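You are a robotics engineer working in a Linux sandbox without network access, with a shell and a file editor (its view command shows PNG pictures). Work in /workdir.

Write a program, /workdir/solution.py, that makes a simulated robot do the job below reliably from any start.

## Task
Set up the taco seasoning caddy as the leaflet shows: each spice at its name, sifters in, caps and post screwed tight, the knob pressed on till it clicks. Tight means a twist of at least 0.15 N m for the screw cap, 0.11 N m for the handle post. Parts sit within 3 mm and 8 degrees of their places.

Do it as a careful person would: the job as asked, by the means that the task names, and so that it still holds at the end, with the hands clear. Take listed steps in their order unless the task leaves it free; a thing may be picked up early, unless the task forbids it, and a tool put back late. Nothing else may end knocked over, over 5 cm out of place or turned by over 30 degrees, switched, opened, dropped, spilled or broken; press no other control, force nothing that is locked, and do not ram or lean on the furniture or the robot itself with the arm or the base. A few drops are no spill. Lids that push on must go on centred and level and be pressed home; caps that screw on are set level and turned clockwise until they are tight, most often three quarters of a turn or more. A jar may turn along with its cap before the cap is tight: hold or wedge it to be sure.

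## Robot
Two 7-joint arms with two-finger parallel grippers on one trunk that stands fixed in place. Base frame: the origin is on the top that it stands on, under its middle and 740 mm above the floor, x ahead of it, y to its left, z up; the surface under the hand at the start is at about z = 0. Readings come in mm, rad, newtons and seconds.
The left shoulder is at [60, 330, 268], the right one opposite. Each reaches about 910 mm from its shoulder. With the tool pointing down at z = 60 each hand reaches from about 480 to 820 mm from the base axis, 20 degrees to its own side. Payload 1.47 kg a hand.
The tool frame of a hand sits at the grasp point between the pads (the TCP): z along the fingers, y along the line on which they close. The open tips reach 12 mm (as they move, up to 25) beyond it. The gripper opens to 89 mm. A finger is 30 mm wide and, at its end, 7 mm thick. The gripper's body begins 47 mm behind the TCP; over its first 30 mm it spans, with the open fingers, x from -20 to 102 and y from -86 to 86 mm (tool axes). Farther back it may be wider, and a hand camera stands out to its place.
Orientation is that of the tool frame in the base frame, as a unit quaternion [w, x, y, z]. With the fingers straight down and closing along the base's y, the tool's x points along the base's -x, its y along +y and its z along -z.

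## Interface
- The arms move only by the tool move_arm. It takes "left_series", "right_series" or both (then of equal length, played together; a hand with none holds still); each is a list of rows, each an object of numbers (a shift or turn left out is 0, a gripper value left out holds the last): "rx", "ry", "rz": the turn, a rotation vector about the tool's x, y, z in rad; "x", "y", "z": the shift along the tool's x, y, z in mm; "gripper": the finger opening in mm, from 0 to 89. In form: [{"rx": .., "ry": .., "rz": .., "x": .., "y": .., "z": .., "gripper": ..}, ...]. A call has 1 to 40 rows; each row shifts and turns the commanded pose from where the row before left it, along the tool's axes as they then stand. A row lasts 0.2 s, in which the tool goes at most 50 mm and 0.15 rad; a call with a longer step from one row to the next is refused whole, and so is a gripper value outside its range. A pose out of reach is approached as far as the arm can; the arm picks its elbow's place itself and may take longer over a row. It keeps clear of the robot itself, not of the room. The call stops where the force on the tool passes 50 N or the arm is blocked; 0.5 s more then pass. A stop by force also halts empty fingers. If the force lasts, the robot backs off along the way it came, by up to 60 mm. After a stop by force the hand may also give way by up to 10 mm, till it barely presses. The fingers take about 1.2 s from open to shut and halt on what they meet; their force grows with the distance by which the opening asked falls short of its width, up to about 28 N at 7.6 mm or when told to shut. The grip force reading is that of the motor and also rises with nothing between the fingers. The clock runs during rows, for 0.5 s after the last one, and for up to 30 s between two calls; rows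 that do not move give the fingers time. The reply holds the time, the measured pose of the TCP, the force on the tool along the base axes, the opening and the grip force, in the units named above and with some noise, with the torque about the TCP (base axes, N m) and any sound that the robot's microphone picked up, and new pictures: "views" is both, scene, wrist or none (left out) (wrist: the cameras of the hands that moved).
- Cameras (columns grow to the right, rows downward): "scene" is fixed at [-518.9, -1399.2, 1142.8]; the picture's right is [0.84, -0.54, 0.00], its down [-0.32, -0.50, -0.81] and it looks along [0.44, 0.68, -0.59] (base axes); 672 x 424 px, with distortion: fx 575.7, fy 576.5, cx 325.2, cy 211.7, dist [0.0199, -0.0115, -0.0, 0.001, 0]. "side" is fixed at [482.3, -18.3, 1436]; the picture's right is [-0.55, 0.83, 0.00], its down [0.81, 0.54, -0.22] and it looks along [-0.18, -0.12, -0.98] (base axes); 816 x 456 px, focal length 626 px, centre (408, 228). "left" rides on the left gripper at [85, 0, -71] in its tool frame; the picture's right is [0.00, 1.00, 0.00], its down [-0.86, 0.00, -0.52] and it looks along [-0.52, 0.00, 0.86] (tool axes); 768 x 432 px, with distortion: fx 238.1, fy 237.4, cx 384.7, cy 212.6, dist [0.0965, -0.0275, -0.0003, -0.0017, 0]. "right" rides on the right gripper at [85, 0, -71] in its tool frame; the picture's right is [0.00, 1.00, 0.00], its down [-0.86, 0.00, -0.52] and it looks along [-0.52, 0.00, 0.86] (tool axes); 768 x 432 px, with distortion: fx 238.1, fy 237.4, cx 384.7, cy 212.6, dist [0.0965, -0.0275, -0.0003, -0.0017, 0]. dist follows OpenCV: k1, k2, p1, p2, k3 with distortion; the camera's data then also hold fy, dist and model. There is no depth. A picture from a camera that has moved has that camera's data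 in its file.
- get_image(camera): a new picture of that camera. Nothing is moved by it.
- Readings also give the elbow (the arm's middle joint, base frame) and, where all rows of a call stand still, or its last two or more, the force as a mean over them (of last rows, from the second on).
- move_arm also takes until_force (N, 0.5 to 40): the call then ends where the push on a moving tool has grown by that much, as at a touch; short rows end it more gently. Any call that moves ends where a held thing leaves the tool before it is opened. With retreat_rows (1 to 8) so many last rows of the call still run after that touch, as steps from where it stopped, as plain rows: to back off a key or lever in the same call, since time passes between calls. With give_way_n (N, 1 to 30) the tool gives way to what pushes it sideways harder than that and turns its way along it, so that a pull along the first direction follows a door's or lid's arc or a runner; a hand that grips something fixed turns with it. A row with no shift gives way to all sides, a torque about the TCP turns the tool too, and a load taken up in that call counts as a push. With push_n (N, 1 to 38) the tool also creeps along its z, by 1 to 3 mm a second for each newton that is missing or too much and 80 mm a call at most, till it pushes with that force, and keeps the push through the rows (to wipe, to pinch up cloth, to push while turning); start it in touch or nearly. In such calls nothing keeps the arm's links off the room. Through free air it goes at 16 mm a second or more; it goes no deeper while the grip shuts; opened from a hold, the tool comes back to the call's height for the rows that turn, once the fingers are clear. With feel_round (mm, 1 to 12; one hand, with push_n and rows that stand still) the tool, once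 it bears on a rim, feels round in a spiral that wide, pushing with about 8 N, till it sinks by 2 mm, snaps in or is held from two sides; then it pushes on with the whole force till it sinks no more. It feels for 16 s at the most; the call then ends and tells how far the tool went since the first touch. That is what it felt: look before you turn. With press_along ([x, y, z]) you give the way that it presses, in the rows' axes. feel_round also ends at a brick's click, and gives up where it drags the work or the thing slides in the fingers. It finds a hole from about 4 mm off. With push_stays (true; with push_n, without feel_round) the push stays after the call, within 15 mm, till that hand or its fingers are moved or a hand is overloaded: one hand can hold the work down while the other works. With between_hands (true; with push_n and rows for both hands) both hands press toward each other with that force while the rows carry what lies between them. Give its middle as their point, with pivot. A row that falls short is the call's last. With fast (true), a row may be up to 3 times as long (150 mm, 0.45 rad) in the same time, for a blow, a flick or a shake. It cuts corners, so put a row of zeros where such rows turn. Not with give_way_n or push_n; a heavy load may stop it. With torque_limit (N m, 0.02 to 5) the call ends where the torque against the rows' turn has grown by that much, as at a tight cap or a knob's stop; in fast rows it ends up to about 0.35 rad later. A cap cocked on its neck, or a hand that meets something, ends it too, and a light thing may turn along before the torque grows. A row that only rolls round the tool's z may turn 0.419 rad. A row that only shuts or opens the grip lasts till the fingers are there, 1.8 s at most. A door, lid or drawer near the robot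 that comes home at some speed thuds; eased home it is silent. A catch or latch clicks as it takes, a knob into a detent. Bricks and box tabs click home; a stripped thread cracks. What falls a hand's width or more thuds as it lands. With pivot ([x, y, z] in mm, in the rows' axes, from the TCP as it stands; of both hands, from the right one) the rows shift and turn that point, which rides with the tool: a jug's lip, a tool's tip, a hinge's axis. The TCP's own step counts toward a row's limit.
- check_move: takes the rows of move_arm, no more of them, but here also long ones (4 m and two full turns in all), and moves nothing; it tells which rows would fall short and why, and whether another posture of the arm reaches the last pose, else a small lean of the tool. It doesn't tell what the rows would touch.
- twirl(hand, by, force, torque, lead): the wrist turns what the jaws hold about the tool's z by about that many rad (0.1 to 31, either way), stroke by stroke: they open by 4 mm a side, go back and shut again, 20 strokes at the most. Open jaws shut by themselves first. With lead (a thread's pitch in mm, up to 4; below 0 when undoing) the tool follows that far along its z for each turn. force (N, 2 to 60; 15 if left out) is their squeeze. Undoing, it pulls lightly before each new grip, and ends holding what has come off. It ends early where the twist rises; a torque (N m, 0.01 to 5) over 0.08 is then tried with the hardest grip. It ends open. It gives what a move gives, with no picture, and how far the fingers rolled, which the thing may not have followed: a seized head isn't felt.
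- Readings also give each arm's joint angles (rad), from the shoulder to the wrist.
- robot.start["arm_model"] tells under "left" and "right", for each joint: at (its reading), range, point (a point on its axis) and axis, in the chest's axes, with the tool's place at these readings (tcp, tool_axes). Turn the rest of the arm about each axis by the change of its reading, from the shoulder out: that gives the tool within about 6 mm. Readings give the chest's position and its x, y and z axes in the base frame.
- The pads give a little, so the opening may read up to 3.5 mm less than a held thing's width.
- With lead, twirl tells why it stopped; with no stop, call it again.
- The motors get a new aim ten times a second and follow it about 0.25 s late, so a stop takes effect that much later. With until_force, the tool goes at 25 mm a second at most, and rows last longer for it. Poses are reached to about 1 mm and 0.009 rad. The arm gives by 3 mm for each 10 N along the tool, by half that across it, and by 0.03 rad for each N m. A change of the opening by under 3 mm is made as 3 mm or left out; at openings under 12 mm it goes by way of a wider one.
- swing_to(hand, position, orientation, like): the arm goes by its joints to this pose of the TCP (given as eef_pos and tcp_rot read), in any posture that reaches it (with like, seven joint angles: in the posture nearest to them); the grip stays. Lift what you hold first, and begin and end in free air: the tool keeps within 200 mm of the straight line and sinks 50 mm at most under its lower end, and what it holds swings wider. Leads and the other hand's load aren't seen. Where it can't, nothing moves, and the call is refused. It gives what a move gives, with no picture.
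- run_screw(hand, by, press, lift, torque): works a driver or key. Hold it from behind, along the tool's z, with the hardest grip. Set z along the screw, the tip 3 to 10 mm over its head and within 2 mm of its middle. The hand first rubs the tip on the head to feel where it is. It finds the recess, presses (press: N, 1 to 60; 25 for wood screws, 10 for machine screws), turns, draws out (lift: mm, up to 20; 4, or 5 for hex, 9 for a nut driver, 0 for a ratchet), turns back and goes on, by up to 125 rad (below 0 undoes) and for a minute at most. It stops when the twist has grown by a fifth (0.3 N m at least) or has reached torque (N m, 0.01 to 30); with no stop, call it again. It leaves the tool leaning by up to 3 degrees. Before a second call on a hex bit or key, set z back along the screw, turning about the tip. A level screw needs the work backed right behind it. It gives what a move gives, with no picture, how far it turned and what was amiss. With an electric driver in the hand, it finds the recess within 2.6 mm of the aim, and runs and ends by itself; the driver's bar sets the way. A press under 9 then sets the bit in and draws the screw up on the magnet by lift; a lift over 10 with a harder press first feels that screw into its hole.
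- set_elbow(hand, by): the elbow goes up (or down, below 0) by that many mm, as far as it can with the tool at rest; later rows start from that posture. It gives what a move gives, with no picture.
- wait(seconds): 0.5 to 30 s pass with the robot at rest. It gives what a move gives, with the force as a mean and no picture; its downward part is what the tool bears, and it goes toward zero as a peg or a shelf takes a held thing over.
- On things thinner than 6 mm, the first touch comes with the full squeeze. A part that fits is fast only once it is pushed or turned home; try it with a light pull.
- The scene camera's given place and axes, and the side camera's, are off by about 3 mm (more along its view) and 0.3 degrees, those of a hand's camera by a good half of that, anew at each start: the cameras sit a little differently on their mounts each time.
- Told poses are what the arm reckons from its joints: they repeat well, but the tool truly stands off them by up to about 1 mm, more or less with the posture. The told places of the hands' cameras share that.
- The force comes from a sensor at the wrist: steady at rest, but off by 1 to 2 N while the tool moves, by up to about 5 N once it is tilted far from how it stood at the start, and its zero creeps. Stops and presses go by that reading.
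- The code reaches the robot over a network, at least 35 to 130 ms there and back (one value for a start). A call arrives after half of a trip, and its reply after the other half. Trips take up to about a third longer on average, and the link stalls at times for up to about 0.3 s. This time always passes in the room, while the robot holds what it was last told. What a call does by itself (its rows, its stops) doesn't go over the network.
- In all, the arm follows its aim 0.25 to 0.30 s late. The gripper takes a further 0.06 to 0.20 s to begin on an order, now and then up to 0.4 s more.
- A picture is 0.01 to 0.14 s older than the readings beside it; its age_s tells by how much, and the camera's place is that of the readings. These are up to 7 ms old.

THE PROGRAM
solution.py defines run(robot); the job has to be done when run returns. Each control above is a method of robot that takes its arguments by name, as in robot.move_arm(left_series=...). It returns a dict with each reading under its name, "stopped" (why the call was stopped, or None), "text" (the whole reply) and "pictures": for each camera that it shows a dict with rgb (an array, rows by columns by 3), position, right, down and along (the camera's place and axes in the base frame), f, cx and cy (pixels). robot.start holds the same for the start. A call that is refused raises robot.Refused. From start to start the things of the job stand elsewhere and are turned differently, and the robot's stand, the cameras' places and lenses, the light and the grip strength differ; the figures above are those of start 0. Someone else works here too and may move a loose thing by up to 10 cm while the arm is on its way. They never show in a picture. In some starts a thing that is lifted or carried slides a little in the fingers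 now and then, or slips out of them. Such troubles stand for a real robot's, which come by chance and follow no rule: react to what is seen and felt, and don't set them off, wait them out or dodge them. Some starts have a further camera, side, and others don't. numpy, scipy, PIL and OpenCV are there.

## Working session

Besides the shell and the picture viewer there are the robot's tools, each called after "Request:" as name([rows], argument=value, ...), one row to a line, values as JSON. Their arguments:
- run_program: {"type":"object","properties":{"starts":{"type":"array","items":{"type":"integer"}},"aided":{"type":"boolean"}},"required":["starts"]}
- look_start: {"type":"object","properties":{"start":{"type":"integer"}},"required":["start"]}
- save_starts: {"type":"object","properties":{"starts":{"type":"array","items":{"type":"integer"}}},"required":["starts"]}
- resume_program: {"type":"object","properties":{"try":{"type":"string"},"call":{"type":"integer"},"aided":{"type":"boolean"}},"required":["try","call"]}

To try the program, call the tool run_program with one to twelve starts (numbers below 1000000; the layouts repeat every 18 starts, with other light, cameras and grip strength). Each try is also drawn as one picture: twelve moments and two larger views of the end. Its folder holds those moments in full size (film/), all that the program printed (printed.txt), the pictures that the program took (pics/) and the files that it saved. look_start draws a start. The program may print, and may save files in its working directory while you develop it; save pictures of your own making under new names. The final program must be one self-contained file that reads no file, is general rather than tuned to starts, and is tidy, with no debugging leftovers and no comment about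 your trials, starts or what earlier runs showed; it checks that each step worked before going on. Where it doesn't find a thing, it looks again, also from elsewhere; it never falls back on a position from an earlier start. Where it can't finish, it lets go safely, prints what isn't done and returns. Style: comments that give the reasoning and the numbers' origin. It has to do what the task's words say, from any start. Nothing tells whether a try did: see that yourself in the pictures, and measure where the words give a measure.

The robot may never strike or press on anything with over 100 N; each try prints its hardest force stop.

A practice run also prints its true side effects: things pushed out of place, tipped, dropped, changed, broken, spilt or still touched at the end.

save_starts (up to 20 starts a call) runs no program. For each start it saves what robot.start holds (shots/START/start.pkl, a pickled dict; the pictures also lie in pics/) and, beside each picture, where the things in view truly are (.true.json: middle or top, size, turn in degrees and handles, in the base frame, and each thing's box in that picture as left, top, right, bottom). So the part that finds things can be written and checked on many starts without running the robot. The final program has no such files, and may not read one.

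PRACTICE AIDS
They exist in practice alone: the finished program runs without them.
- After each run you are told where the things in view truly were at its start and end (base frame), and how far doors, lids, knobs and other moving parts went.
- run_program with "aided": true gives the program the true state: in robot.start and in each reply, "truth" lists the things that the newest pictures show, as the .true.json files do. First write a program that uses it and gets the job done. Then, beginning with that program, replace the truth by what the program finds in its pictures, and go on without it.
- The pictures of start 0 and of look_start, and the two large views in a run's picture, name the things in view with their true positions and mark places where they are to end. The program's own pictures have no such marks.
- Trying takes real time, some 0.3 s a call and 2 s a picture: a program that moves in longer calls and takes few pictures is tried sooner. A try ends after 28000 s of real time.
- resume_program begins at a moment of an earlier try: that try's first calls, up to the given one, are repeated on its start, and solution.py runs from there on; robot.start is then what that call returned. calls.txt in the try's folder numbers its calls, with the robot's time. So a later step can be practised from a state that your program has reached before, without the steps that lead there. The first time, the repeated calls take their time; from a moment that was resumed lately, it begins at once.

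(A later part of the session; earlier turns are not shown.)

```bash
cd /workdir; cat src/00_head.py src/10_edges.py src/15_models.py src/20_shot.py
```

```text
"""Sets up the taco seasoning caddy.

Lengths are in mm, angles in rad (unless written in degrees), forces in N, all in the base frame.
"""
import functools
import itertools

import cv2
import numpy as np
from PIL import Image, ImageDraw, ImageFont
from scipy.optimize import linear_sum_assignment
from scipy.spatial.transform import Rotation

UP = np.array([0.0, 0.0, 1.0])
DEG = np.pi / 180


# ---------------------------------------------------------------- geometry

def turn(vector):
    """The rotation matrix (or stack of them) for a rotation vector."""
    return Rotation.from_rotvec(np.array(vector, float)).as_matrix()


def turn_vector(matrix):
    return Rotation.from_matrix(matrix).as_rotvec()


def about_z(angle):
    return turn(np.multiply.outer(angle, UP))


def norm(v):
    return np.linalg.norm(v, axis=-1)


def unit(v):
    return v / np.maximum(norm(v), 1e-9)[..., None]


def wrap(angle):
    return (angle + np.pi) % (2 * np.pi) - np.pi


def bearing(v):
    return np.arctan2(v[1], v[0])


def pose(p=(0, 0, 0), R=np.eye(3)):
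    """A 4 x 4 pose."""
    T = np.eye(4)
    T[:3, :3], T[:3, 3] = R, p
    return T


def apply(T, points):
    return np.asarray(points) @ T[:3, :3].T + T[:3, 3]


def shifted(T, by):
    return pose(T[:3, 3] + by, T[:3, :3])


def tilt(T):
    """The angle between a pose's z and the vertical."""
    return np.arccos(np.clip(T[2, 2], -1, 1))


def grid(*axes):
    return np.stack(np.meshgrid(*axes, indexing='ij'), -1).reshape(-1, len(axes))


def circle(radius, n=24, centre=(0, 0)):
    a = np.arange(n) * 2 * np.pi / n
    return radius * np.c_[np.cos(a), np.sin(a)] + centre


def oblong(half_x, half_y, radius=0.0, n=1):
    """A counter-clockwise rectangle; each corner is rounded with n straight pieces."""
    corners = []
    for k, (sx, sy) in enumerate(((1, 1), (-1, 1), (-1, -1), (1, -1))):
        a = (k + np.linspace(0, 1, n + 1 if radius else 1)) * np.pi / 2
        corners.append(np.c_[sx * (half_x - radius) + radius * np.cos(a), sy * (half_y - radius) + radius * np.sin(a)])
    return np.vstack(corners)


def at_height(outline, z):
    return np.c_[outline, np.full(len(outline), z)]


# ---------------------------------------------------------------- edge models
# A model is a table with a row for each short piece of edge: its middle (0:3), its direction times
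# its length (3:6), the normals of the faces to its left (6:9) and right (9:12), and then how it
# looks: weight and contrast as an outline (12, 13) and as an inner edge (14, 15). Contrast is +1
# where the thing (or the left face) is the darker side, -1 where it is the lighter, 0 if unknown.

def pieces(start, end, left, right, looks, spacing):
    rows = []
    for a, b, l, r in zip(*np.broadcast_arrays(start, end, left, right)):
        n = max(1, round(norm(b - a) / spacing))
        rows += [np.r_[a + (b - a) * (i + 0.5) / n, (b - a) / n, l, r, looks] for i in range(n)]
    return np.array(rows)


def prism(outline, bottom, top, tone=0, weights=(1, 1, 1), inner=(0, 0, 0), spacing=7):
    """The edges of an upright prism; weights and inner go with its (bottom rim, sides, top rim)."""
    low, high = at_height(outline, bottom), at_height(outline, top)
    out = np.cross(unit(np.roll(low, -1, 0) - low), UP)
    ends = ((low, np.roll(low, -1, 0), out, -UP), (low, high, np.roll(out, 1, 0), out),
            (high, np.roll(high, -1, 0), UP, out))
    return np.vstack([pieces(*e, (w, tone, i, 0), spacing) for e, w, i in zip(ends, weights, inner) if w or i])


def marking(outline, z, tone, weight=1.0, spacing=7):
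    """The border of a darker (+1) or lighter (-1) patch on a face that looks up."""
    p = at_height(outline, z)
    return pieces(p, np.roll(p, -1, 0), UP, UP, (0, 0, weight, tone), spacing)


def placed(model, T):
    rows = model.copy()
    rows[:, :12] = (model[:, :12].reshape(-1, 3) @ T[:3, :3].T).reshape(-1, 12)
    rows[:, :3] += T[:3, 3]
    return rows


# ---------------------------------------------------------------- the things (measured on the product)
# A part's frame has its origin in the middle of its foot, z up its axis. The caddy's origin lies on
# the table under its stud, x towards a pocket.

FLOOR = 22.0            # height of the pockets' floor
MAT = 7.0               # thickness of the two mats
POCKETS = [pose(R=about_z(k * 72 * DEG)) @ pose((66, 0, FLOOR)) for k in range(5)]


def caddy_model():
    pocket = np.vstack([prism(oblong(24.8, 24.8, 6.5, 2), 0, 16, 1, (1, 0, 1), spacing=12),
                        prism(oblong(21.8, 21.8, 4, 2)[::-1], 0, 16, 1, (1, 0, 1), spacing=12),
                        marking(oblong(8, 29) + (36, 0), 0, -1, spacing=12)])
    return np.vstack([placed(pocket, T) for T in POCKETS] + [marking(circle(115, 48), FLOOR, 0, 0.5, 20)])


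def jar_model():
    """Clear glass: what shows is the body as far up as the spice goes, the mouth and the four labels."""
    label = marking(oblong(14.15, 6.6), 21.0, -1, 2, 5)
    on_face = pose((0, 0, 40.2), turn((90 * DEG, 0, 0)))
    return np.vstack([prism(oblong(20.5, 20.5, 6, 2), 0.3, 57.5, 0, (1, 1, 0), (0.3, 0, 0)), marking(circle(15.2, 16), 82.5, 0, 0.5),
                      prism(oblong(19.6, 19.6, 4, 2), 0, 57.5, 0, (0, 0, 0.7), (0, 0, 0.7))]
                     + [placed(label, pose(R=about_z(k * 90 * DEG)) @ on_face) for k in range(4)])


def jar_skin():
    """The spice shows from above, and on each side below the label."""
    side = grid((19,), (-8, 8), (14, 24), (1,), (0,), (0,)).reshape(-1, 3)
    return np.vstack([grid((-8, 0, 8), (-8, 0, 8), (56,), (0,), (0,), (1,))]
                     + [(side @ about_z(k * 90 * DEG)).reshape(-1, 6) for k in range(4)])


def underside(radius, z, tone):
    """A ring on a face that looks down."""
    return placed(marking(circle(radius, 20), -z, tone), FLIPPED)


def sifter_model():
    """A flange with a hole in its middle, on a hollow plug. The plug shows only from 27 degrees or more
    off the axis, which is put in by tipping the normals at its rim downwards."""
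    plug = prism(circle(14.4), 0, 7.5, -1, (0.7, 0.7, 0), (1, 0, 0))
    plug[:24, 8], plug[:24, 15] = -0.5, 1
    return np.vstack([prism(circle(17.25), 7.5, 13.7, 0, (0.7, 0.7, 1), (0.5, 0, 0.5)), plug,
                      marking(circle(1.75, 6), 13.7, 1), underside(10.2, 0, 1)])


class Kind:
    """One kind of part.

    Its looks: model; tints, its colours as Shot.tint gives them; skin, the points at which to read
    them, each with the way it faces (zero: any way); clear, the least edge support of a true find.
    Its grasp: width between the pads; pinch, the height on it that they close on; depth, how far
    the tips go past that; lean, the most the tool may lean against its axis when it is put in.
    Its seat, as heights of its foot over the table: rim, where it stops if it misses; rest, where
    it stops if it goes in, give or take slack; home, where it ends.
    Its thread: lead, and torque, 1.6 times the task's, which covers the sensor's error."""

    def __init__(self, name, count, outline, height, skin, tints, **more):
        self.name, self.count, self.outline, self.height, self.tints = name, count, outline, height, np.array(tints)
        self.radius, self.square = outline[:, 0].max(), name == 'shaker'
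        self.flat = height < 2 * self.radius
        self.skin = np.pad(skin, ((0, 0), (0, 6 - skin.shape[1])))
        self.hull = np.vstack([at_height(outline, 0), at_height(outline, height)])
        self.middle = np.array([0, 0, height / 2])
        self.__dict__.update(more)


FLIPPED = pose(R=turn((np.pi, 0, 0)))
CADDY = caddy_model()
# The leaflet is a tent card, 418 wide; its face rises 300 mm at 62 degrees from its foot, the origin.
LEAFLET_HULL = np.array([(x, y, z) for y in (-209, 209) for x, z in ((0, 0), (141, 265), (195, 0))], float)
LEAFLET_FACE = pose(R=turn((0, -62 * DEG, 0))) @ pose((150, 0, 0))
LEAFLET = placed(marking(oblong(150, 209), 0, -1, spacing=15), LEAFLET_FACE)
MATS = {1: (130, 115), -1: (135, 115)}  # half sizes of the white mat, on the left, and of the blue one
SPICES = dict(CHILLI=(-0.57, 0.72, 0.26), PAPRIKA=(-0.37, 0.44, 0.68), CUMIN=(-0.49, 0.02, 0.15),
              GARLIC=(0.41, -0.21, -0.43), OREGANO=(-0.31, -0.37, 0.09))

SHAKER = Kind('shaker', 5, oblong(21, 21, 5), 82, jar_skin(), list(SPICES.values()), model=jar_model(), clear=0.18,
              width=42, pinch=48, depth=10, lean=40 * DEG, rim=38, rest=22, home=22, slack=7)
SIFTER = Kind('sifter', 5, circle(17.2, 12), 13.5, at_height(circle(13, 9), 11), [(0.65, -0.25, -0.68)],
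              model=sifter_model(), clear=0.28,
              width=33.5, pinch=10, depth=5, lean=40 * DEG, rim=104, rest=100.5, home=96.5, slack=2)
CAP = Kind('cap', 5, circle(21.5, 12), 23, at_height(circle(11, 9), 12), [(-1.3, -0.2, -0.59)],
           model=np.vstack([prism(circle(21.4), 0.3, 23, 1, inner=(0, 0, 0.3)), underside(18.5, 0, 1)]), clear=0.36,
           width=42.5, pinch=13, depth=7, lean=45 * DEG, rim=108, rest=95.7, home=90, slack=4, torque=0.25, lead=3)
POST = Kind('post', 1, circle(11, 12), 137, grid((0,), (0,), np.linspace(20, 115, 9)), [(-0.27, 0.05, 0.41)],
            model=np.vstack([prism(circle(10.9, 16), 0.5, 126.5, 0, (2, 1, 1), spacing=14),
                             prism(circle(4.8, 12), 127, 136.5, 0, (0, 1, 1), (0, 0, 1))]), clear=0.3,
            width=22, pinch=100, depth=17, lean=15 * DEG, rim=36.4, rest=26, home=22, slack=4, torque=0.18, lead=1.25)
# In the hand, the post's sides run along the fingers and say nothing; its shoulder and pin do.
POST_TOP = np.vstack([marking(circle(10.9), 126.5, 0, 1, 3), prism(circle(4.8, 16), 127, 138.5, 0, (0, 1, 1), (0, 0, 1), 3)])
KNOB = Kind('knob', 1, circle(18, 12), 24, at_height(circle(10, 9), 12), [(-0.62, 0.99, 0.55)],
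            model=np.vstack([prism(circle(18), 0, 24, 0), underside(5, 0, 1)]), clear=0.36,
            width=36, pinch=13, depth=6, lean=40 * DEG, rim=159, rest=148.2, home=147, slack=4)
KINDS = (SHAKER, SIFTER, CAP, POST, KNOB)


# ---------------------------------------------------------------- pictures and model fitting

def sample(image, uv):
    """Bilinear look-up at any array of pixel positions; zero outside the picture."""
    flat = np.float32(uv).reshape(-1, 2)
    rows = -(-len(flat) // 1024)
    padded = np.resize(flat, (rows, 1024, 2)) if rows > 1 else flat[None]
    out = cv2.remap(image, padded, None, cv2.INTER_LINEAR)
    return out.reshape(-1, *image.shape[2:])[:len(flat)].reshape(*uv.shape[:-1], *image.shape[2:])


def finger_reach(opening):
    """How far the tips stand beyond the TCP: 12 mm when open, more as their 55 mm links swing in."""
    return np.sqrt(55.0 ** 2 - (opening / 2 - 9.0) ** 2) - 30.0


class Camera:
    """What is learnt about one hand camera: how it really sits on its mount, and its colour cast."""

    def __init__(self):
        self.mount = np.eye(4)
        self.wood = None


class Shot:
    """One undistorted picture of a hand camera, with its edge maps."""

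    def __init__(self, picture, camera, tool, opening):
        self.camera, self.tool = camera, tool
        self.f = np.array([picture['f'], picture.get('fy', picture['f'])], np.float32)
        self.centre = np.array([picture['cx'], picture['cy']], np.float32)
        K = np.array([[self.f[0], 0, self.centre[0]], [0, self.f[1], self.centre[1]], [0, 0, 1.0]])
        size = picture['rgb'].shape[1::-1]
        maps = cv2.initUndistortRectifyMap(K, np.array(picture.get('dist', [0] * 5), float), None, K, size, cv2.CV_32FC1)
        self.rgb = cv2.remap(picture['rgb'], *maps, cv2.INTER_CUBIC, borderMode=cv2.BORDER_REPLICATE)
        R = Rotation.from_matrix([picture['right'], picture['down'], picture['along']]).as_matrix()
        self.told = pose(-R @ np.array(picture['position'], float), R)
        self.soft = cv2.GaussianBlur(self.rgb, (0, 0), 1.2)
        self.levels = self.edge_maps()
        self.clear = self.beside_gripper(opening) & (maps[0] > 2) & (maps[0] < size[0] - 3) \
            & (maps[1] > 2) & (maps[1] < size[1] - 3)
        self.hide([])

    @property
    def view(self):
        """Takes base coordinates to camera coordinates."""
        return self.camera.mount @ self.told

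    @property
    def eye(self):
        return np.linalg.inv(self.view)[:3, 3]

    def pixels(self, points):
        q = apply(self.view, points)
        return q[..., :2] / np.maximum(q[..., 2:], 1) * self.f + self.centre

    def edge_maps(self):
        """Per pixel: the brightness gradient, and the colour gradient with its angle doubled (which
        drops its sign). Both are divided by their neighbourhood's strongest, so that faint and strong
        edges count alike whatever the exposure. Three coarser levels serve the wide searches."""
        smooth = cv2.GaussianBlur(np.float32(self.rgb), (0, 0), 0.8)
        # Shadows change brightness and not hue, so the two hue channels count more.
        mixed = cv2.transform(smooth, np.array([[0.33, 0.34, 0.33], [0.7, -0.7, 0], [0.3, 0.3, -0.6]]))
        gx, gy = (cv2.Sobel(mixed, -1, dx, 1 - dx, scale=0.125) for dx in (1, 0))
        total = np.ones((1, 3))
        cos2, sin2 = cv2.transform(gx * gx - gy * gy, total), cv2.transform(2 * gx * gy, total)
        strength = np.sqrt(cv2.magnitude(cos2, sin2)) + 1e-3
        # The floor is the grain and the wood's figure: 0.8 grey levels a pixel, plus 2.5 %.
        scale = cv2.blur(cv2.dilate(strength, np.ones((5, 5))) + 0.025 * mixed[..., 0], (3, 3)) + 0.8
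        level = cv2.merge([gx[..., 0] / scale, gy[..., 0] / scale, cos2 / strength / scale, sin2 / strength / scale])
        levels = [np.int16(level * 1000)]
        for _ in range(3):
            level = cv2.pyrDown(level)
            # Thin edges fade as they spread; the gain brings them back to full strength.
            levels.append(np.int16(level * 1000 * 1.5 ** len(levels)))
        return levels

    def beside_gripper(self, opening):
        mask = np.ones(self.rgb.shape[:2], np.uint8)
        half, tip = opening / 2, finger_reach(opening)
        finger = grid((-16, 16), (half - 0.5, half + 13), (tip + 1, tip - 50))
        links = grid((-13, 13), (half + 5, half + 26), (tip - 36, tip - 50))
        links = np.vstack([links, grid((-15, 15), (30, 58 + half / 2), (-50,))])
        body = grid((-20, 36), (-62, 62), (-53, -62))
        for points in (finger, finger * (1, -1, 1), links, links * (1, -1, 1), body):
            self.fill(mask, apply(self.tool, points), 0)
        return cv2.erode(mask, np.ones((9, 5))) > 0

    def fill(self, image, points, value):
        uv = np.int32(np.clip(self.pixels(points), -4000, 4000).round())
        cv2.fillConvexPoly(image, cv2.convexHull(uv), value)

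    def hide(self, hulls):
        """Notes how far one can see at each pixel, given the corner points of things in the way."""
        depth = np.full(self.clear.shape, 5000, np.int16)
        far = [apply(self.view, h)[:, 2] for h in hulls]
        for i in np.argsort([-z.mean() for z in far]):
            if far[i].min() > 10:
                self.fill(depth, hulls[i], int(far[i].mean()))
        self.depth = depth * self.clear

    def in_field(self, points, radius):
        q = apply(self.view, points)
        return (np.abs(q[..., :2]) < q[..., 2:] * self.centre / self.f + 1.5 * radius).all(-1)

    def sees(self, uv, depth):
        h, w = self.depth.shape
        u, v = np.clip(uv[..., 0], 0, w - 1).astype(int), np.clip(uv[..., 1], 0, h - 1).astype(int)
        return (depth > 20) & (depth < self.depth[v, u])

    def tint(self, points):
        """The colour at these points as (brightness, red over green, yellow over blue), in logarithms
        and relative to the table's wood, which takes out the exposure and the cast. NaN where hidden."""
        uv = self.pixels(points)
        f = np.log((sample(self.soft, uv) + 8.0) / (self.camera.wood + 8))
        f = f @ np.array([[1 / 3, 1, 0.5], [1 / 3, -1, 0.5], [1 / 3, 0, -1]])
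        return np.where(self.sees(uv, apply(self.view, points)[..., 2])[..., None], f, np.nan)

    def project(self, model, T):
        """The model's pieces for a stack of model-to-camera poses: pixel, normal, weight, contrast."""
        model, R, t = np.float32(model), np.float32(T[:, :3, :3]), np.float32(T[:, None, :3, 3])
        eye = -(t @ R)[:, 0]
        left, right = (eye @ n.T > (n * model[:, :3]).sum(1) for n in (model[:, 6:9], model[:, 9:12]))
        q, d = model[:, :3] @ R.transpose(0, 2, 1) + t, model[:, 3:6] @ R.transpose(0, 2, 1)
        z = np.maximum(q[..., 2:], 1)
        uv = q[..., :2] / z
        along = (d[..., :2] - uv * d[..., 2:]) * (self.f / z)
        length = np.hypot(along[..., 0], along[..., 1]) + 1e-6
        normal = np.stack([-along[..., 1] / length, along[..., 0] / length], -1)
        uv = uv * self.f + self.centre
        both = left & right
        weight = ((left ^ right) * model[:, 12] + both * model[:, 14]) * length * self.sees(uv, z[..., 0])
        return uv, normal, weight, (np.float32(left) - right) * model[:, 13] + both * model[:, 15]

    def response(self, uv, normal, contrast, level=0):
        """How well the picture shows such an edge there, from -1 to 1."""
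        m = sample(self.levels[level], uv / 2 ** level) * np.float32(0.001)
        nx, ny = normal[..., 0], normal[..., 1]
        return np.where(contrast != 0, contrast * (m[..., 0] * nx + m[..., 1] * ny),
                        m[..., 2] * (nx * nx - ny * ny) + m[..., 3] * 2 * nx * ny)


def support(model, poses, shots, level=0):
    """For each pose: the mean response along the model's visible edges, and the root of their length
    in pixels. The first says how well it fits; the product of the two, how sure that is."""
    total, length = np.zeros(len(poses)), np.zeros(len(poses))
    for shot in shots:
        T = shot.view @ poses
        near = np.flatnonzero(shot.in_field(poses[:, :3, 3], norm(model[:, :3]).max()))
        for i in np.array_split(near, len(near) // 600 + 1) if len(near) else []:
            uv, normal, weight, contrast = shot.project(model, T[i])
            total[i] += (weight * shot.response(uv, normal, contrast, level)).sum(1)
            length[i] += weight.sum(1)
    # 30 pixels of doubt keep a pose of which hardly anything shows from scoring well.
    return total / (length + 30), np.sqrt(length)


def fit(model, T, shots, spread, reaches=(4, 3, 2, 1.5, 1, 1), pivot=0.0, axes=np.eye(3)):
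    """Pulls the model onto the nearest edges in the shots, by Gauss-Newton steps.

    spread says how far the pose may be off: 3 shifts, 3 turns (along the given axes, about the
    point at the height pivot on the model's z), and optionally 6 more for the camera's mount.
    A zero holds that freedom fast. reaches are the search ranges of the rounds, in pixels.
    Returns the pose and the change of the mount."""
    spread = np.r_[spread, np.zeros(12 - len(spread))]
    free = np.eye(12)[spread > 0] * spread[spread > 0, None]
    centre = apply(T, (0, 0, pivot))

    def poses(x):
        d = x @ free
        moves, mounts = np.tile(np.eye(4), (2, len(d), 1, 1))
        moves[:, :3, :3], mounts[:, :3, :3] = turn(d[:, 3:6] @ axes.T), turn(d[:, 9:])
        moves[:, :3, 3], mounts[:, :3, 3] = centre - moves[:, :3, :3] @ centre + d[:, :3] @ axes.T, d[:, 6:9]
        return moves @ T, mounts

    x, nudge = np.zeros(len(free)), 0.02
    for reach in reaches:
        things, mounts = poses(x + nudge * np.eye(len(x) + 1, len(x), -1))
        offsets = np.float32(np.linspace(-1, 1, 17) * (1.5 * reach + 0.5))
        H, g = np.eye(len(x)), -x
        for shot in shots:
            uv, normal, weight, contrast = shot.project(model, mounts @ shot.view @ things)
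            on = weight[0] > 0
            if not on.any():
                continue
            uv, normal, weight, contrast = uv[:, on], normal[0, on], weight[0, on], contrast[0, on]
            J = ((uv[1:] - uv[0]) * normal).sum(-1).T / nudge
            profile = shot.response(uv[0, :, None] + offsets[:, None] * normal[:, None], normal[:, None], contrast[:, None])
            rows = np.arange(len(profile))
            k = np.clip((profile * np.exp(-0.3 * (offsets / reach) ** 2)).argmax(1), 1, len(offsets) - 2)
            a, b, c = profile[rows, k - 1], profile[rows, k], profile[rows, k + 1]
            miss = offsets[k] + (offsets[1] - offsets[0]) * np.clip((c - a) / np.maximum(4 * b - 2 * a - 2 * c, 1e-3), -1, 1)
            # One independent measure for each 10 pixels of clear edge, good to half the reach.
            w = 0.4 * weight * np.maximum(b - 0.1, 0) / (reach ** 2 + 2 * miss ** 2)
            H, g = H + J.T @ (J * w[:, None]), g + J.T @ (w * miss)
        x = x + np.linalg.solve(H, g)
    things, mounts = poses(x[None])
    return things[0], mounts[0]
```

```bash
cd /workdir; cat src/30_find.py src/40_arm.py src/50_room.py
```

```text
# ---------------------------------------------------------------- finding things

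def learn_wood(camera, shots):
    """The table is the commonest brown thing in a survey; its colour is the reference for all others."""
    r, g, b = np.vstack([s.rgb[::4, ::4][s.clear[::4, ::4]] for s in shots]).T.astype(float)
    brown = (r > g) & (g > b) & (b < 0.6 * r) & (r > 50)
    camera.wood = np.median(np.c_[r, g, b][brown], 0)


def likeness(kind, points, shots, facing=np.zeros(3)):
    """From 0 to 1, how well each set of points (second last axis) has each of the kind's tints.
    Shade mostly moves brightness; a hue scatters the more, the stronger it is."""
    scatter = (0.55, 0.12, 0.3) + np.abs(kind.tints) * (0, 0.2, 0.3)
    total, seen = 0.0, 0.0
    for shot in shots:
        match = np.exp(-0.5 * (((shot.tint(points)[..., None, :] - kind.tints) / scatter) ** 2).sum(-1))
        # Near pictures say more than far ones, and glass mirrors the room when seen at a slant.
        sight = shot.eye - points
        square = np.where(facing.any(-1), np.maximum((unit(sight) * facing).sum(-1) - 0.3, 0), 1)
        weight = np.isfinite(match) * (square / np.maximum(norm(sight), 150) ** 2)[..., None]
        total, seen = total + (np.nan_to_num(match) * weight).sum(-2), seen + weight.sum(-2)
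    return total / (seen + 1e-6)


def attitudes(kind, tilts):
    """The ways a part can rest at these tilts (degrees) on a top at height 0, with its middle over the origin."""
    ways = []
    for angle in tilts:
        if angle % 180:
            yaws = range(0, 360, 10 if kind is POST else 20)
        else:
            yaws = range(0, 90, 15) if kind.square else (0,)
        ways += [about_z(yaw * DEG) @ turn((0, angle * DEG, 0)) for yaw in yaws]
    return np.array([pose(-R @ kind.middle * (1, 1, 0) - UP * (kind.hull @ R[2]).min(), R) for R in ways])


class Part:
    def __init__(self, kind, T):
        self.kind, self.T = kind, T
        self.name = kind.name
        self.rating = self.quality = 0.0

    @property
    def centre(self):
        return apply(self.T, self.kind.middle)

    @property
    def hull(self):
        return apply(self.T, self.kind.hull)

    def tints(self, shots):
        skin = self.kind.skin
        return likeness(self.kind, apply(self.T, skin[:, :3]), shots, skin[:, 3:] @ self.T[:3, :3].T)


def best_fit(kind, seeds, shots, reaches=(4, 3, 2, 1.5, 1, 1), lean=0.15):
    """Fits the model from each seed and returns the best supported result as a part."""
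    spread = (4, 4, 4, lean, lean, 0.15 * kind.square)
    fits = np.array([fit(kind.model, T, shots, spread, reaches, kind.height / 2, T[:3, :3])[0] for T in seeds])
    mean, root = support(kind.model, fits, shots)
    i = np.argmax(mean * root)
    part = Part(kind, fits[i])
    part.quality = mean[i]
    part.rating = mean[i] * root[i] * np.sqrt(part.tints(shots).max())
    return part


def search(kind, places, shots, tilts):
    """Looks for parts resting at the given places (x, y, height of the top there). Colour picks the
    places worth trying, the blurred edges rank them, and the ten best are fitted in full."""
    ways = attitudes(kind, tilts)
    inside = np.c_[circle(kind.radius / 2, 3), [apply(ways[0], kind.middle)[2]] * 3]
    places = places[likeness(kind, places[:, None] + inside, shots).max(-1) > 0.15]
    poses = np.zeros((0, 4, 4))
    for way in ways:
        there = np.tile(way, (len(places), 1, 1))
        there[:, :3, 3] += places
        if len(ways) * len(places) > 8000:      # a seventh of the edges does for a first sifting
            there = there[np.argsort(-np.prod(support(kind.model[::7], there, shots, 1), 0))[:8000 // len(ways)]]
        poses = np.concatenate([poses, there])
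    score = np.prod(support(kind.model, poses, shots, 1), 0)
    centres = poses[:, :3, :3] @ kind.middle + poses[:, :3, 3]
    found = []
    while len(found) < 10 and (score > 1).any():
        near = norm(centres - centres[score.argmax()]) < max(kind.radius, 17)
        rivals = np.flatnonzero(near)[np.argsort(-score[near])[:5]]
        found.append(best_fit(kind, poses[rivals], shots))
        score[near] = 0
    return found


def overlap(a, b):
    """Whether two finds cannot both be real, because their axes come too near each other."""
    axes = [apply(p.T, p.kind.middle + np.outer(np.linspace(-1, 1, 9), UP) * max(p.kind.height / 2 - p.kind.radius, 0)) for p in (a, b)]
    return norm(axes[0][:, None] - axes[1]).min() < 0.75 * (a.kind.radius + b.kind.radius)


def find(kind, places, shots, known):
    """The parts of a kind that the shots show, best first, apart from known ones."""
    # Standing; lying, also with one end up (a sifter on flange and plug, the post on a rim); leaning; upside down.
    lying = {SIFTER: (90, 67), POST: (90, 80, 100)}.get(kind, (90,))
    groups = [(0,), lying, (22, 45)] + ([(180, 157, 135)] if kind.flat else [])
    tried = []
    for tilts in groups:
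        tried += search(kind, places, shots, tilts)
        found = []
        for part in sorted(tried, key=lambda p: -p.rating):
            if part.rating > 4 and part.quality > kind.clear and not any(overlap(part, o) for o in [*found, *known]):
                found.append(part)
        # A tall part that fits very well as it stands cannot be anything else.
        if not kind.flat and sum(p.quality > 1.7 * kind.clear for p in found) + sum(p.kind is kind for p in known) >= kind.count:
            break
    return found


def name_shakers(found, shots, taken=()):
    """Gives each spice that is still wanted the candidate that suits it best, all taken together."""
    merit = np.array([p.rating * p.tints(shots) / p.tints(shots).max() for p in found]).reshape(-1, len(SPICES))
    merit[:, [spice in taken for spice in SPICES]] = 0
    named = []
    for i, k in zip(*linear_sum_assignment(-np.log(np.maximum(merit, 3)))):
        if merit[i, k] > 3:
            found[i].name = list(SPICES)[k]
            named.append(found[i])
    return named


def flat_poses(xyyaw):
    poses = np.tile(np.eye(4), (len(xyyaw), 1, 1))
    poses[:, :2, 3], poses[:, :3, :3] = xyyaw[:, :2], about_z(xyyaw[:, 2])
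    return poses


def find_standing(model, xyyaw, shots):
    """The best pose of a large thing that stands on the table, and its support."""
    poses = flat_poses(xyyaw)
    best = np.argsort(-np.prod(support(model[::len(model) // 60], poses, shots, 2), 0))[:8]
    fits = np.array([fit(model, T, shots, (8, 8, 0, 0, 0, 0.1), (6, 4, 3, 2, 1))[0] for T in poses[best]])
    mean, root = support(model, fits, shots)
    return fits[np.argmax(mean * root)], mean[np.argmax(mean * root)]


def reads_as(grey, word):
    """How well dark lettering, three pixels to the mm, matches the word in plain bold capitals."""
    font = ImageFont.load_default(60)
    sheet = Image.new('L', (500, 100))
    ImageDraw.Draw(sheet).text((10, 10), word, 255, font, stroke_width=2, stroke_fill=255)
    letters = np.float32(sheet.crop(sheet.getbbox()))

    def strokes(image):
        return cv2.GaussianBlur(image, (0, 0), 1.5) - cv2.GaussianBlur(image, (0, 0), 6)

    # The words fill 46 to 54 mm of the label's 58; a capital is about 0.95 as wide as it is high.
    sizes = [(w, round(w / len(word) / aspect)) for w in range(138, 163, 3) for aspect in (0.8, 0.95)]
    patterns = (np.pad(cv2.resize(letters, size, interpolation=cv2.INTER_AREA), 3) for size in sizes)
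    return max(cv2.matchTemplate(-strokes(grey), strokes(p), cv2.TM_CCOEFF_NORMED).max() for p in patterns)


def read_pockets(caddy, shots):
    """Reads the label on the rim before each pocket. Returns each spice's pocket number, and by
    how much this reading beats the next best one."""
    match = np.zeros((5, 5))
    # The label's middle lies 36 mm out from the pocket's, and the letters' feet point outwards.
    on_label = grid(36 + np.arange(-24, 25) / 3, np.arange(-87, 88) / 3, (0,))
    for k, pocket in enumerate(POCKETS):
        T = caddy @ pocket
        points = apply(T, on_label)
        # The pocket's wall hides the label from a camera on its inner side.
        usable = [s for s in shots if s.sees(s.pixels(points), 50).all()]
        if usable:
            shot = max(usable, key=lambda s: unit(s.eye - points.mean(0)) @ (T[:3, 0] + UP))
            grey = np.float32(sample(shot.rgb, shot.pixels(points)).mean(-1).reshape(49, -1))
            match[:, k] = [reads_as(grey, word) for word in SPICES]
    orders = np.array(list(itertools.permutations(range(5))))
    totals = match[np.arange(5), orders].sum(1)
    second, best = np.argsort(totals)[-2:]
    return dict(zip(SPICES, orders[best])), totals[best] - totals[second]


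# ---------------------------------------------------------------- the arms

class Trouble(Exception):
    """A step did not go as meant; the step above it looks again and tries anew."""


class NoWay(Trouble):
    """A move was not begun."""


class FellShort(Trouble):
    """The robot ended a move early, to keep clear of itself or at the end of its reach."""


class Lost(Trouble):
    """A part that is still needed cannot be found, or cannot be got at."""


DOWN = np.diag([1.0, -1.0, -1.0])       # fingers down, the camera on the side of +x


def pointing(p, yaw, lean=0.0):
    """A tool pose with the camera on the side of that bearing; a positive lean lifts the camera."""
    return pose(p, about_z(yaw) @ DOWN @ turn((0, lean, 0)))


def yaw_of(T):
    """The yaw of a tool pose, whatever its lean."""
    return np.arctan2(T[1, 0] + T[0, 1], T[0, 0] - T[1, 1])


def backed(T, by):
    return T @ pose((0, 0, -by))


class Arm:
    def __init__(self, robot, name, readings):
        self.robot, self.name, self.readings = robot, name, readings
        self.side = 1 if name == 'left' else -1
        self.camera = Camera()
        self.held = None            # (part, its pose in the tool frame)
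        self.shut = False           # whether the fingers were last told to shut
        self.heard = ''             # the replies' texts, kept for the sounds in them
        self.aim = self.tool        # rows count from the commanded pose, so it is kept track of
        model = robot.start['arm_model'][name]
        chest = pose(robot.start['chest position'], np.array(robot.start['chest axes']).T)
        self.rest, self.limits = np.array(model['at']), np.array(model['range'])
        self.points, self.axes = apply(chest, model['point']), unit(np.array(model['axis']) @ chest[:3, :3].T)
        self.rest_tool = chest @ pose(model['tcp'], np.array(model['tool_axes']).T)
        self.base = self.points[0, :2]
        self.sense = np.sign(self.axes[0, 2])       # 1 if a clockwise turn of the hand, seen from above, raises the last joint

    @property
    def tool(self):
        w, x, y, z = self.readings[self.name + '_tcp_rot']
        return pose(self.readings[self.name + '_eef_pos'], Rotation.from_quat((x, y, z, w)).as_matrix())

    @property
    def opening(self):
        return self.readings[self.name + '_gripper_width']

    @property
    def joints(self):
        return np.array(self.readings[self.name + '_joint angles'])

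    def forward(self, joints):
        """The tool's pose, and each joint's point and axis."""
        T, points, axes = np.eye(4), [], []
        for R, point, axis in zip(turn(self.axes * (joints - self.rest)[:, None]), self.points, self.axes):
            points.append(T[:3, :3] @ point + T[:3, 3])
            axes.append(T[:3, :3] @ axis)
            T = T @ pose(point - R @ point, R)
        return T @ self.rest_tool, np.array(points), np.array(axes)

    def solve(self, T, joints=None, roll=2.6):
        """Joint angles for a pose with the elbow straight up, or None if it is not well within reach.
        In rows the arm shifts its elbow and so its last joint by some 0.4 rad, and swings about
        when that joint meets its end at 3.05: hence the limit on the roll."""
        fresh = joints is None
        if fresh:
            heading = bearing(apply(T, (0, 0, -200))[:2] - self.base)
            joints = (self.sense * heading, -0.1, 0, 2, 0, 1.2, self.sense * wrap(heading - yaw_of(T)))
        joints, used = np.array(joints, float), [0, 1, 3, 4, 5, 6]
        for _ in range(25):
            now, points, axes = self.forward(joints)
            error = np.r_[(T[:3, 3] - now[:3, 3]) / 300, turn_vector(T[:3, :3] @ now[:3, :3].T)]
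            if np.abs(error).max() < 1e-3:
                break
            J = np.r_[np.cross(axes, now[:3, 3] - points).T / 300, axes.T][:, used]
            step = J.T @ np.linalg.solve(J @ J.T + 1e-4 * np.eye(6), error)
            joints[used] += step * min(1, 0.5 / np.abs(step).max())
        else:
            return None
        if fresh:
            joints[6] = wrap(joints[6])
        # A goal must leave more to spare than a pose on the way.
        spare = 0.12 if fresh else 0.01
        inside = (joints > self.limits[:, 0] + spare).all() and (joints < self.limits[:, 1] - spare).all()
        # Not stretched out (fourth joint), and the wrist not straight (sixth), where it would whip round.
        bent = joints[3] > 0.6 + spare and joints[5] > 0.17 + spare
        return joints if inside and bent and abs(joints[6]) < roll else None

    def call(self, control, **arguments):
        try:
            reply = getattr(self.robot, control)(**arguments)
        except self.robot.Refused as refusal:
            raise NoWay(f'{control} was refused: {refusal}') from None
        self.readings.update(reply)
        self.heard += reply['text']
        # Fingers that have closed further have lost the part, or hold it only by its neck.
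        if self.held and ('left the tool' in (reply['stopped'] or '') or self.opening < self.held[0].kind.width - 4):
            self.aim, name, self.held = self.tool, self.held[0].name, None
            raise Trouble(f'the {name} slipped in the fingers')
        return reply

    def rows(self, waypoints, step):
        """Straight rows from the commanded pose through the waypoints, within a row's 0.15 rad."""
        rows, now = [], self.aim
        for T in waypoints:
            shift, spin = T[:3, 3] - now[:3, 3], turn_vector(now[:3, :3].T @ T[:3, :3])
            n = int(max(norm(shift) / step, norm(spin) / 0.145)) + 1
            for i in range(n):
                R = now[:3, :3] @ turn(spin * i / n)
                rows.append(dict(zip(('x', 'y', 'z', 'rx', 'ry', 'rz'), (np.r_[R.T @ shift, spin] / n).tolist())))
            now = T
        return rows

    def play(self, rows, **options):
        if 'gripper' in rows[0]:
            self.shut = rows[0]['gripper'] == 0
        return self.call('move_arm', **{self.name + '_series': rows}, **options)

    def move(self, *waypoints, step=35, opening=None):
        """Through free air."""
        rows = self.rows(waypoints, step)
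        if opening is not None:
            rows[0]['gripper'] = float(opening)
        for i in range(0, len(rows), 40):
            reply = self.play(rows[i:i + 40])
            if reply['stopped']:
                self.aim = self.tool
                raise Trouble(reply['stopped'])
            if 'out of reach' in reply['text']:
                break
        self.arrive(waypoints[-1])

    def arrive(self, goal):
        """Poses are reached to 1 mm and 0.009 rad; a greater miss means that the count was off."""
        miss = np.linalg.inv(goal) @ self.tool
        far, turned = norm(miss[:3, 3]), norm(turn_vector(miss[:3, :3]))
        self.aim = goal if far < 1.8 and turned < 0.014 else self.tool
        if far > 12 or turned > 0.1:
            raise FellShort(f'the {self.name} hand fell {far:.0f} mm short')

    def feel(self, shift, force):
        """Goes straight until it has gone all the way or meets that force; tells whether it touched."""
        start, way = self.aim, unit(shift)
        touched = bool(self.play(self.rows([shifted(start, shift)], max(5, norm(shift) / 39)), until_force=force)['stopped'])
        self.aim = shifted(start, way * ((self.tool - start)[:3, 3] @ way) if touched else shift)
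        return touched

    def push(self, rows, force, **options):
        """Plays the rows while pressing straight down, however the hand leans."""
        self.play(rows, push_n=force, press_along=(-self.aim[2, :3]).tolist(), **options)

    def ease(self, force):
        """Takes a push off again. The arm bends under a load, so that the commanded pose runs on by a
        good 0.5 mm for each newton; easing off on the spot brings the two together without dragging."""
        self.push([{}] * (4 + int(force / 6)), 2, give_way_n=1)
        self.aim = self.tool

    def swing(self, T, joints):
        x, y, z, w = Rotation.from_matrix(T[:3, :3]).as_quat().tolist()
        stopped = self.call('swing_to', hand=self.name, position=T[:3, 3].tolist(), orientation=[w, x, y, z],
                            like=joints.tolist())['stopped']
        if stopped:
            self.aim = self.tool
            raise Trouble(stopped)
        self.arrive(T)

    def grip(self, opening):
        self.play([{'gripper': float(opening)}])

    def look(self):
        picture = self.robot.get_image(camera=self.name)['pictures'][self.name]
        return Shot(picture, self.camera, self.tool, self.opening)


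# ---------------------------------------------------------------- what is in the way

class Solid:
    """A box whose upright edges are rounded; with radius = half width it is a cylinder."""

    def __init__(self, T, half_x, half_y, bottom, top, radius=0.0):
        self.inverse = np.linalg.inv(T @ pose((0, 0, (bottom + top) / 2)))
        self.half, self.radius = np.array([half_x, half_y, (top - bottom) / 2]), radius

    def distance(self, points):
        q = np.abs(apply(self.inverse, points)) - self.half
        x, y, z = q[..., 0] + self.radius, q[..., 1] + self.radius, q[..., 2]
        side = np.hypot(np.maximum(x, 0), np.maximum(y, 0)) + np.minimum(np.maximum(x, y), 0) - self.radius
        return np.hypot(np.maximum(side, 0), np.maximum(z, 0)) + np.minimum(np.maximum(side, z), 0)


def cylinder(T, radius, bottom, top):
    return Solid(T, radius, radius, bottom, top, radius)


def solids_of(part):
    if part.kind is SHAKER:
        return [Solid(part.T, 21, 21, 0, 65, 5), cylinder(part.T, 17.3, 60, 82)]
    if part.kind is SIFTER:
        return [cylinder(part.T, 14, 0, 8), cylinder(part.T, 17.2, 7.5, 13.5)]
    return [cylinder(part.T, part.kind.radius, 0, part.kind.height)]


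def finger_balls(opening):
    """The fingers as rows of (x, y, z, radius) in the tool frame: 30 wide, 7 thick at the tip, then 12."""
    half, tip, across = opening / 2, finger_reach(opening), np.linspace(-15, 15, 5)
    finger = np.vstack([grid(across, (half, half + 7), (tip,), (0,)),
                        grid(across, (half, half + 12), tip - np.array([8, 20, 34]), (0,))])
    return np.vstack([finger, finger * (1, -1, 1, 1)])


def body_balls(opening):
    """The rest of the hand, with about 5 mm to spare all round."""
    half, tip = opening / 2, finger_reach(opening)
    links = np.array([(0, half + 18, tip - 50, 16), (0, half + 27, tip - 68, 18), (0, 46 + half / 2, -66, 22)])
    return np.vstack([links, links * (1, -1, 1, 1),
                      grid((-12, 12), (-36, -12, 12, 36), (-72, -100), (29,)),      # housing
                      grid((55, 86), (-8, 8), (-74,), (27,)),                       # camera on its bracket
                      grid((-56,), (-12, 12), (-118, -148), (27,)),                 # box on the wrist
                      grid((0,), (0,), (-140, -190, -240, -280), (55,))])           # wrist


def hand_balls(opening):
    return np.vstack([finger_balls(opening), body_balls(opening)])


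def clearance(balls, poses, solids):
    """For each tool pose, the least distance between the balls and the solids (at most 60)."""
    poses = np.reshape(poses, (-1, 4, 4))
    points = balls[:, :3] @ poses[:, :3, :3].transpose(0, 2, 1) + poses[:, None, :3, 3]
    least = np.full(len(poses), 60.0)
    span = (norm(balls[:, :3]) + balls[:, 3]).max()
    for solid in solids:
        near = solid.distance(poses[:, :3, 3]) < span + least
        if near.any():
            least[near] = np.minimum(least[near], (solid.distance(points[near]) - balls[:, 3]).min(1))
    return least


class Room:
    """Where everything stands, as far as it has been seen."""

    def __init__(self, arms):
        # Each arm's foot, first link and shoulder (which the robot gives a wide berth), and the trunk's pole.
        self.fixed = [cylinder(pose((*arm.base, 0)), *sizes) for arm in arms for sizes in ((64, 0, 14), (52, 0, 330), (80, 200, 350))]
        self.fixed.append(Solid(np.eye(4), 75, 60, 0, 900, 45))
        self.caddy, self.leaflet = None, None
        self.mats, self.parts = {}, []      # the mats go by side: 1 is left, -1 right
        self.pegs = []          # the little peg that the post is parked on
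        self.mounted = {}       # part: its pose in the caddy's frame

    def add_leaflet(self, T):
        """The card stands against the wall, under a shelf that comes as far forward as its foot."""
        self.leaflet = T
        self.fixed += [Solid(T @ LEAFLET_FACE, 150, 211, -150, 2), Solid(T @ pose((395, 0, 0)), 200, 2000, -100, 1500),
                       Solid(T @ pose((200, 0, 0)), 215, 2000, 585, 1500)]

    def move_caddy(self, T):
        self.caddy = T
        for part, local in self.mounted.items():
            part.T = T @ local

    def loose(self, kind):
        return [part for part in self.parts if part.kind is kind and part not in self.mounted]

    def strays(self, kind):
        """The loose parts that have fallen onto the caddy, in the way of the work."""
        return [part for part in self.loose(kind) if norm(part.centre[:2] - self.caddy[:2, 3]) < 110]

    def ground(self):
        """What parts may rest on, and fingertips may come within a millimetre of."""
        solids = [Solid(np.eye(4), 3000, 3000, -500, 0), *self.mats.values()]
        if self.caddy is not None:
            solids.append(cylinder(self.caddy, 115, -50, FLOOR))
        return solids

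    def things(self, but=()):
        solids = self.fixed + self.pegs + [s for part in self.parts if part not in but for s in solids_of(part)]
        if self.caddy is not None:
            solids += [Solid(self.caddy @ T, 24.8, 24.8, -5, 16, 6) for T in POCKETS] + [cylinder(self.caddy, 4, 0, 36)]
        return solids

    def height(self, xy):
        """The height of the ground at these places."""
        points = at_height(np.reshape(xy, (-1, 2)), 1.0)
        return np.max([(s.distance(points) < 0) * (s.half[2] - s.inverse[2, 3]) for s in self.ground()[1:]]
                      + [np.zeros(len(points))], 0)

    def places(self, centre, half_x, half_y, step=5):
        """A grid of places on the ground, less those inside the robot, the leaflet or the wall."""
        xy = grid(np.arange(-half_x, half_x, step), np.arange(-half_y, half_y, step)) + centre[:2]
        places = np.c_[xy, self.height(xy)]
        return places[np.min([s.distance(places + 5 * UP) for s in self.fixed], 0) > 3]

    def perches(self):
        """Places above the caddy's floor where a part may have come to rest: the pockets' walls, the shakers."""
        xy = grid(*[np.arange(-100, 101, 5)] * 2)
        tops = [apply(p.T, at_height(xy[norm(xy) < 21], p.kind.height)) for p in self.mounted]
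        return np.vstack([apply(self.caddy, at_height(xy[norm(xy) < 101], FLOOR + 14))] + tops)

    def blinds(self, but=()):
        """The corners of what may hide a part from a camera."""
        hulls = [part.hull for part in self.parts if part not in but]
        return hulls + ([] if self.leaflet is None else [apply(self.leaflet, LEAFLET_HULL)])
```

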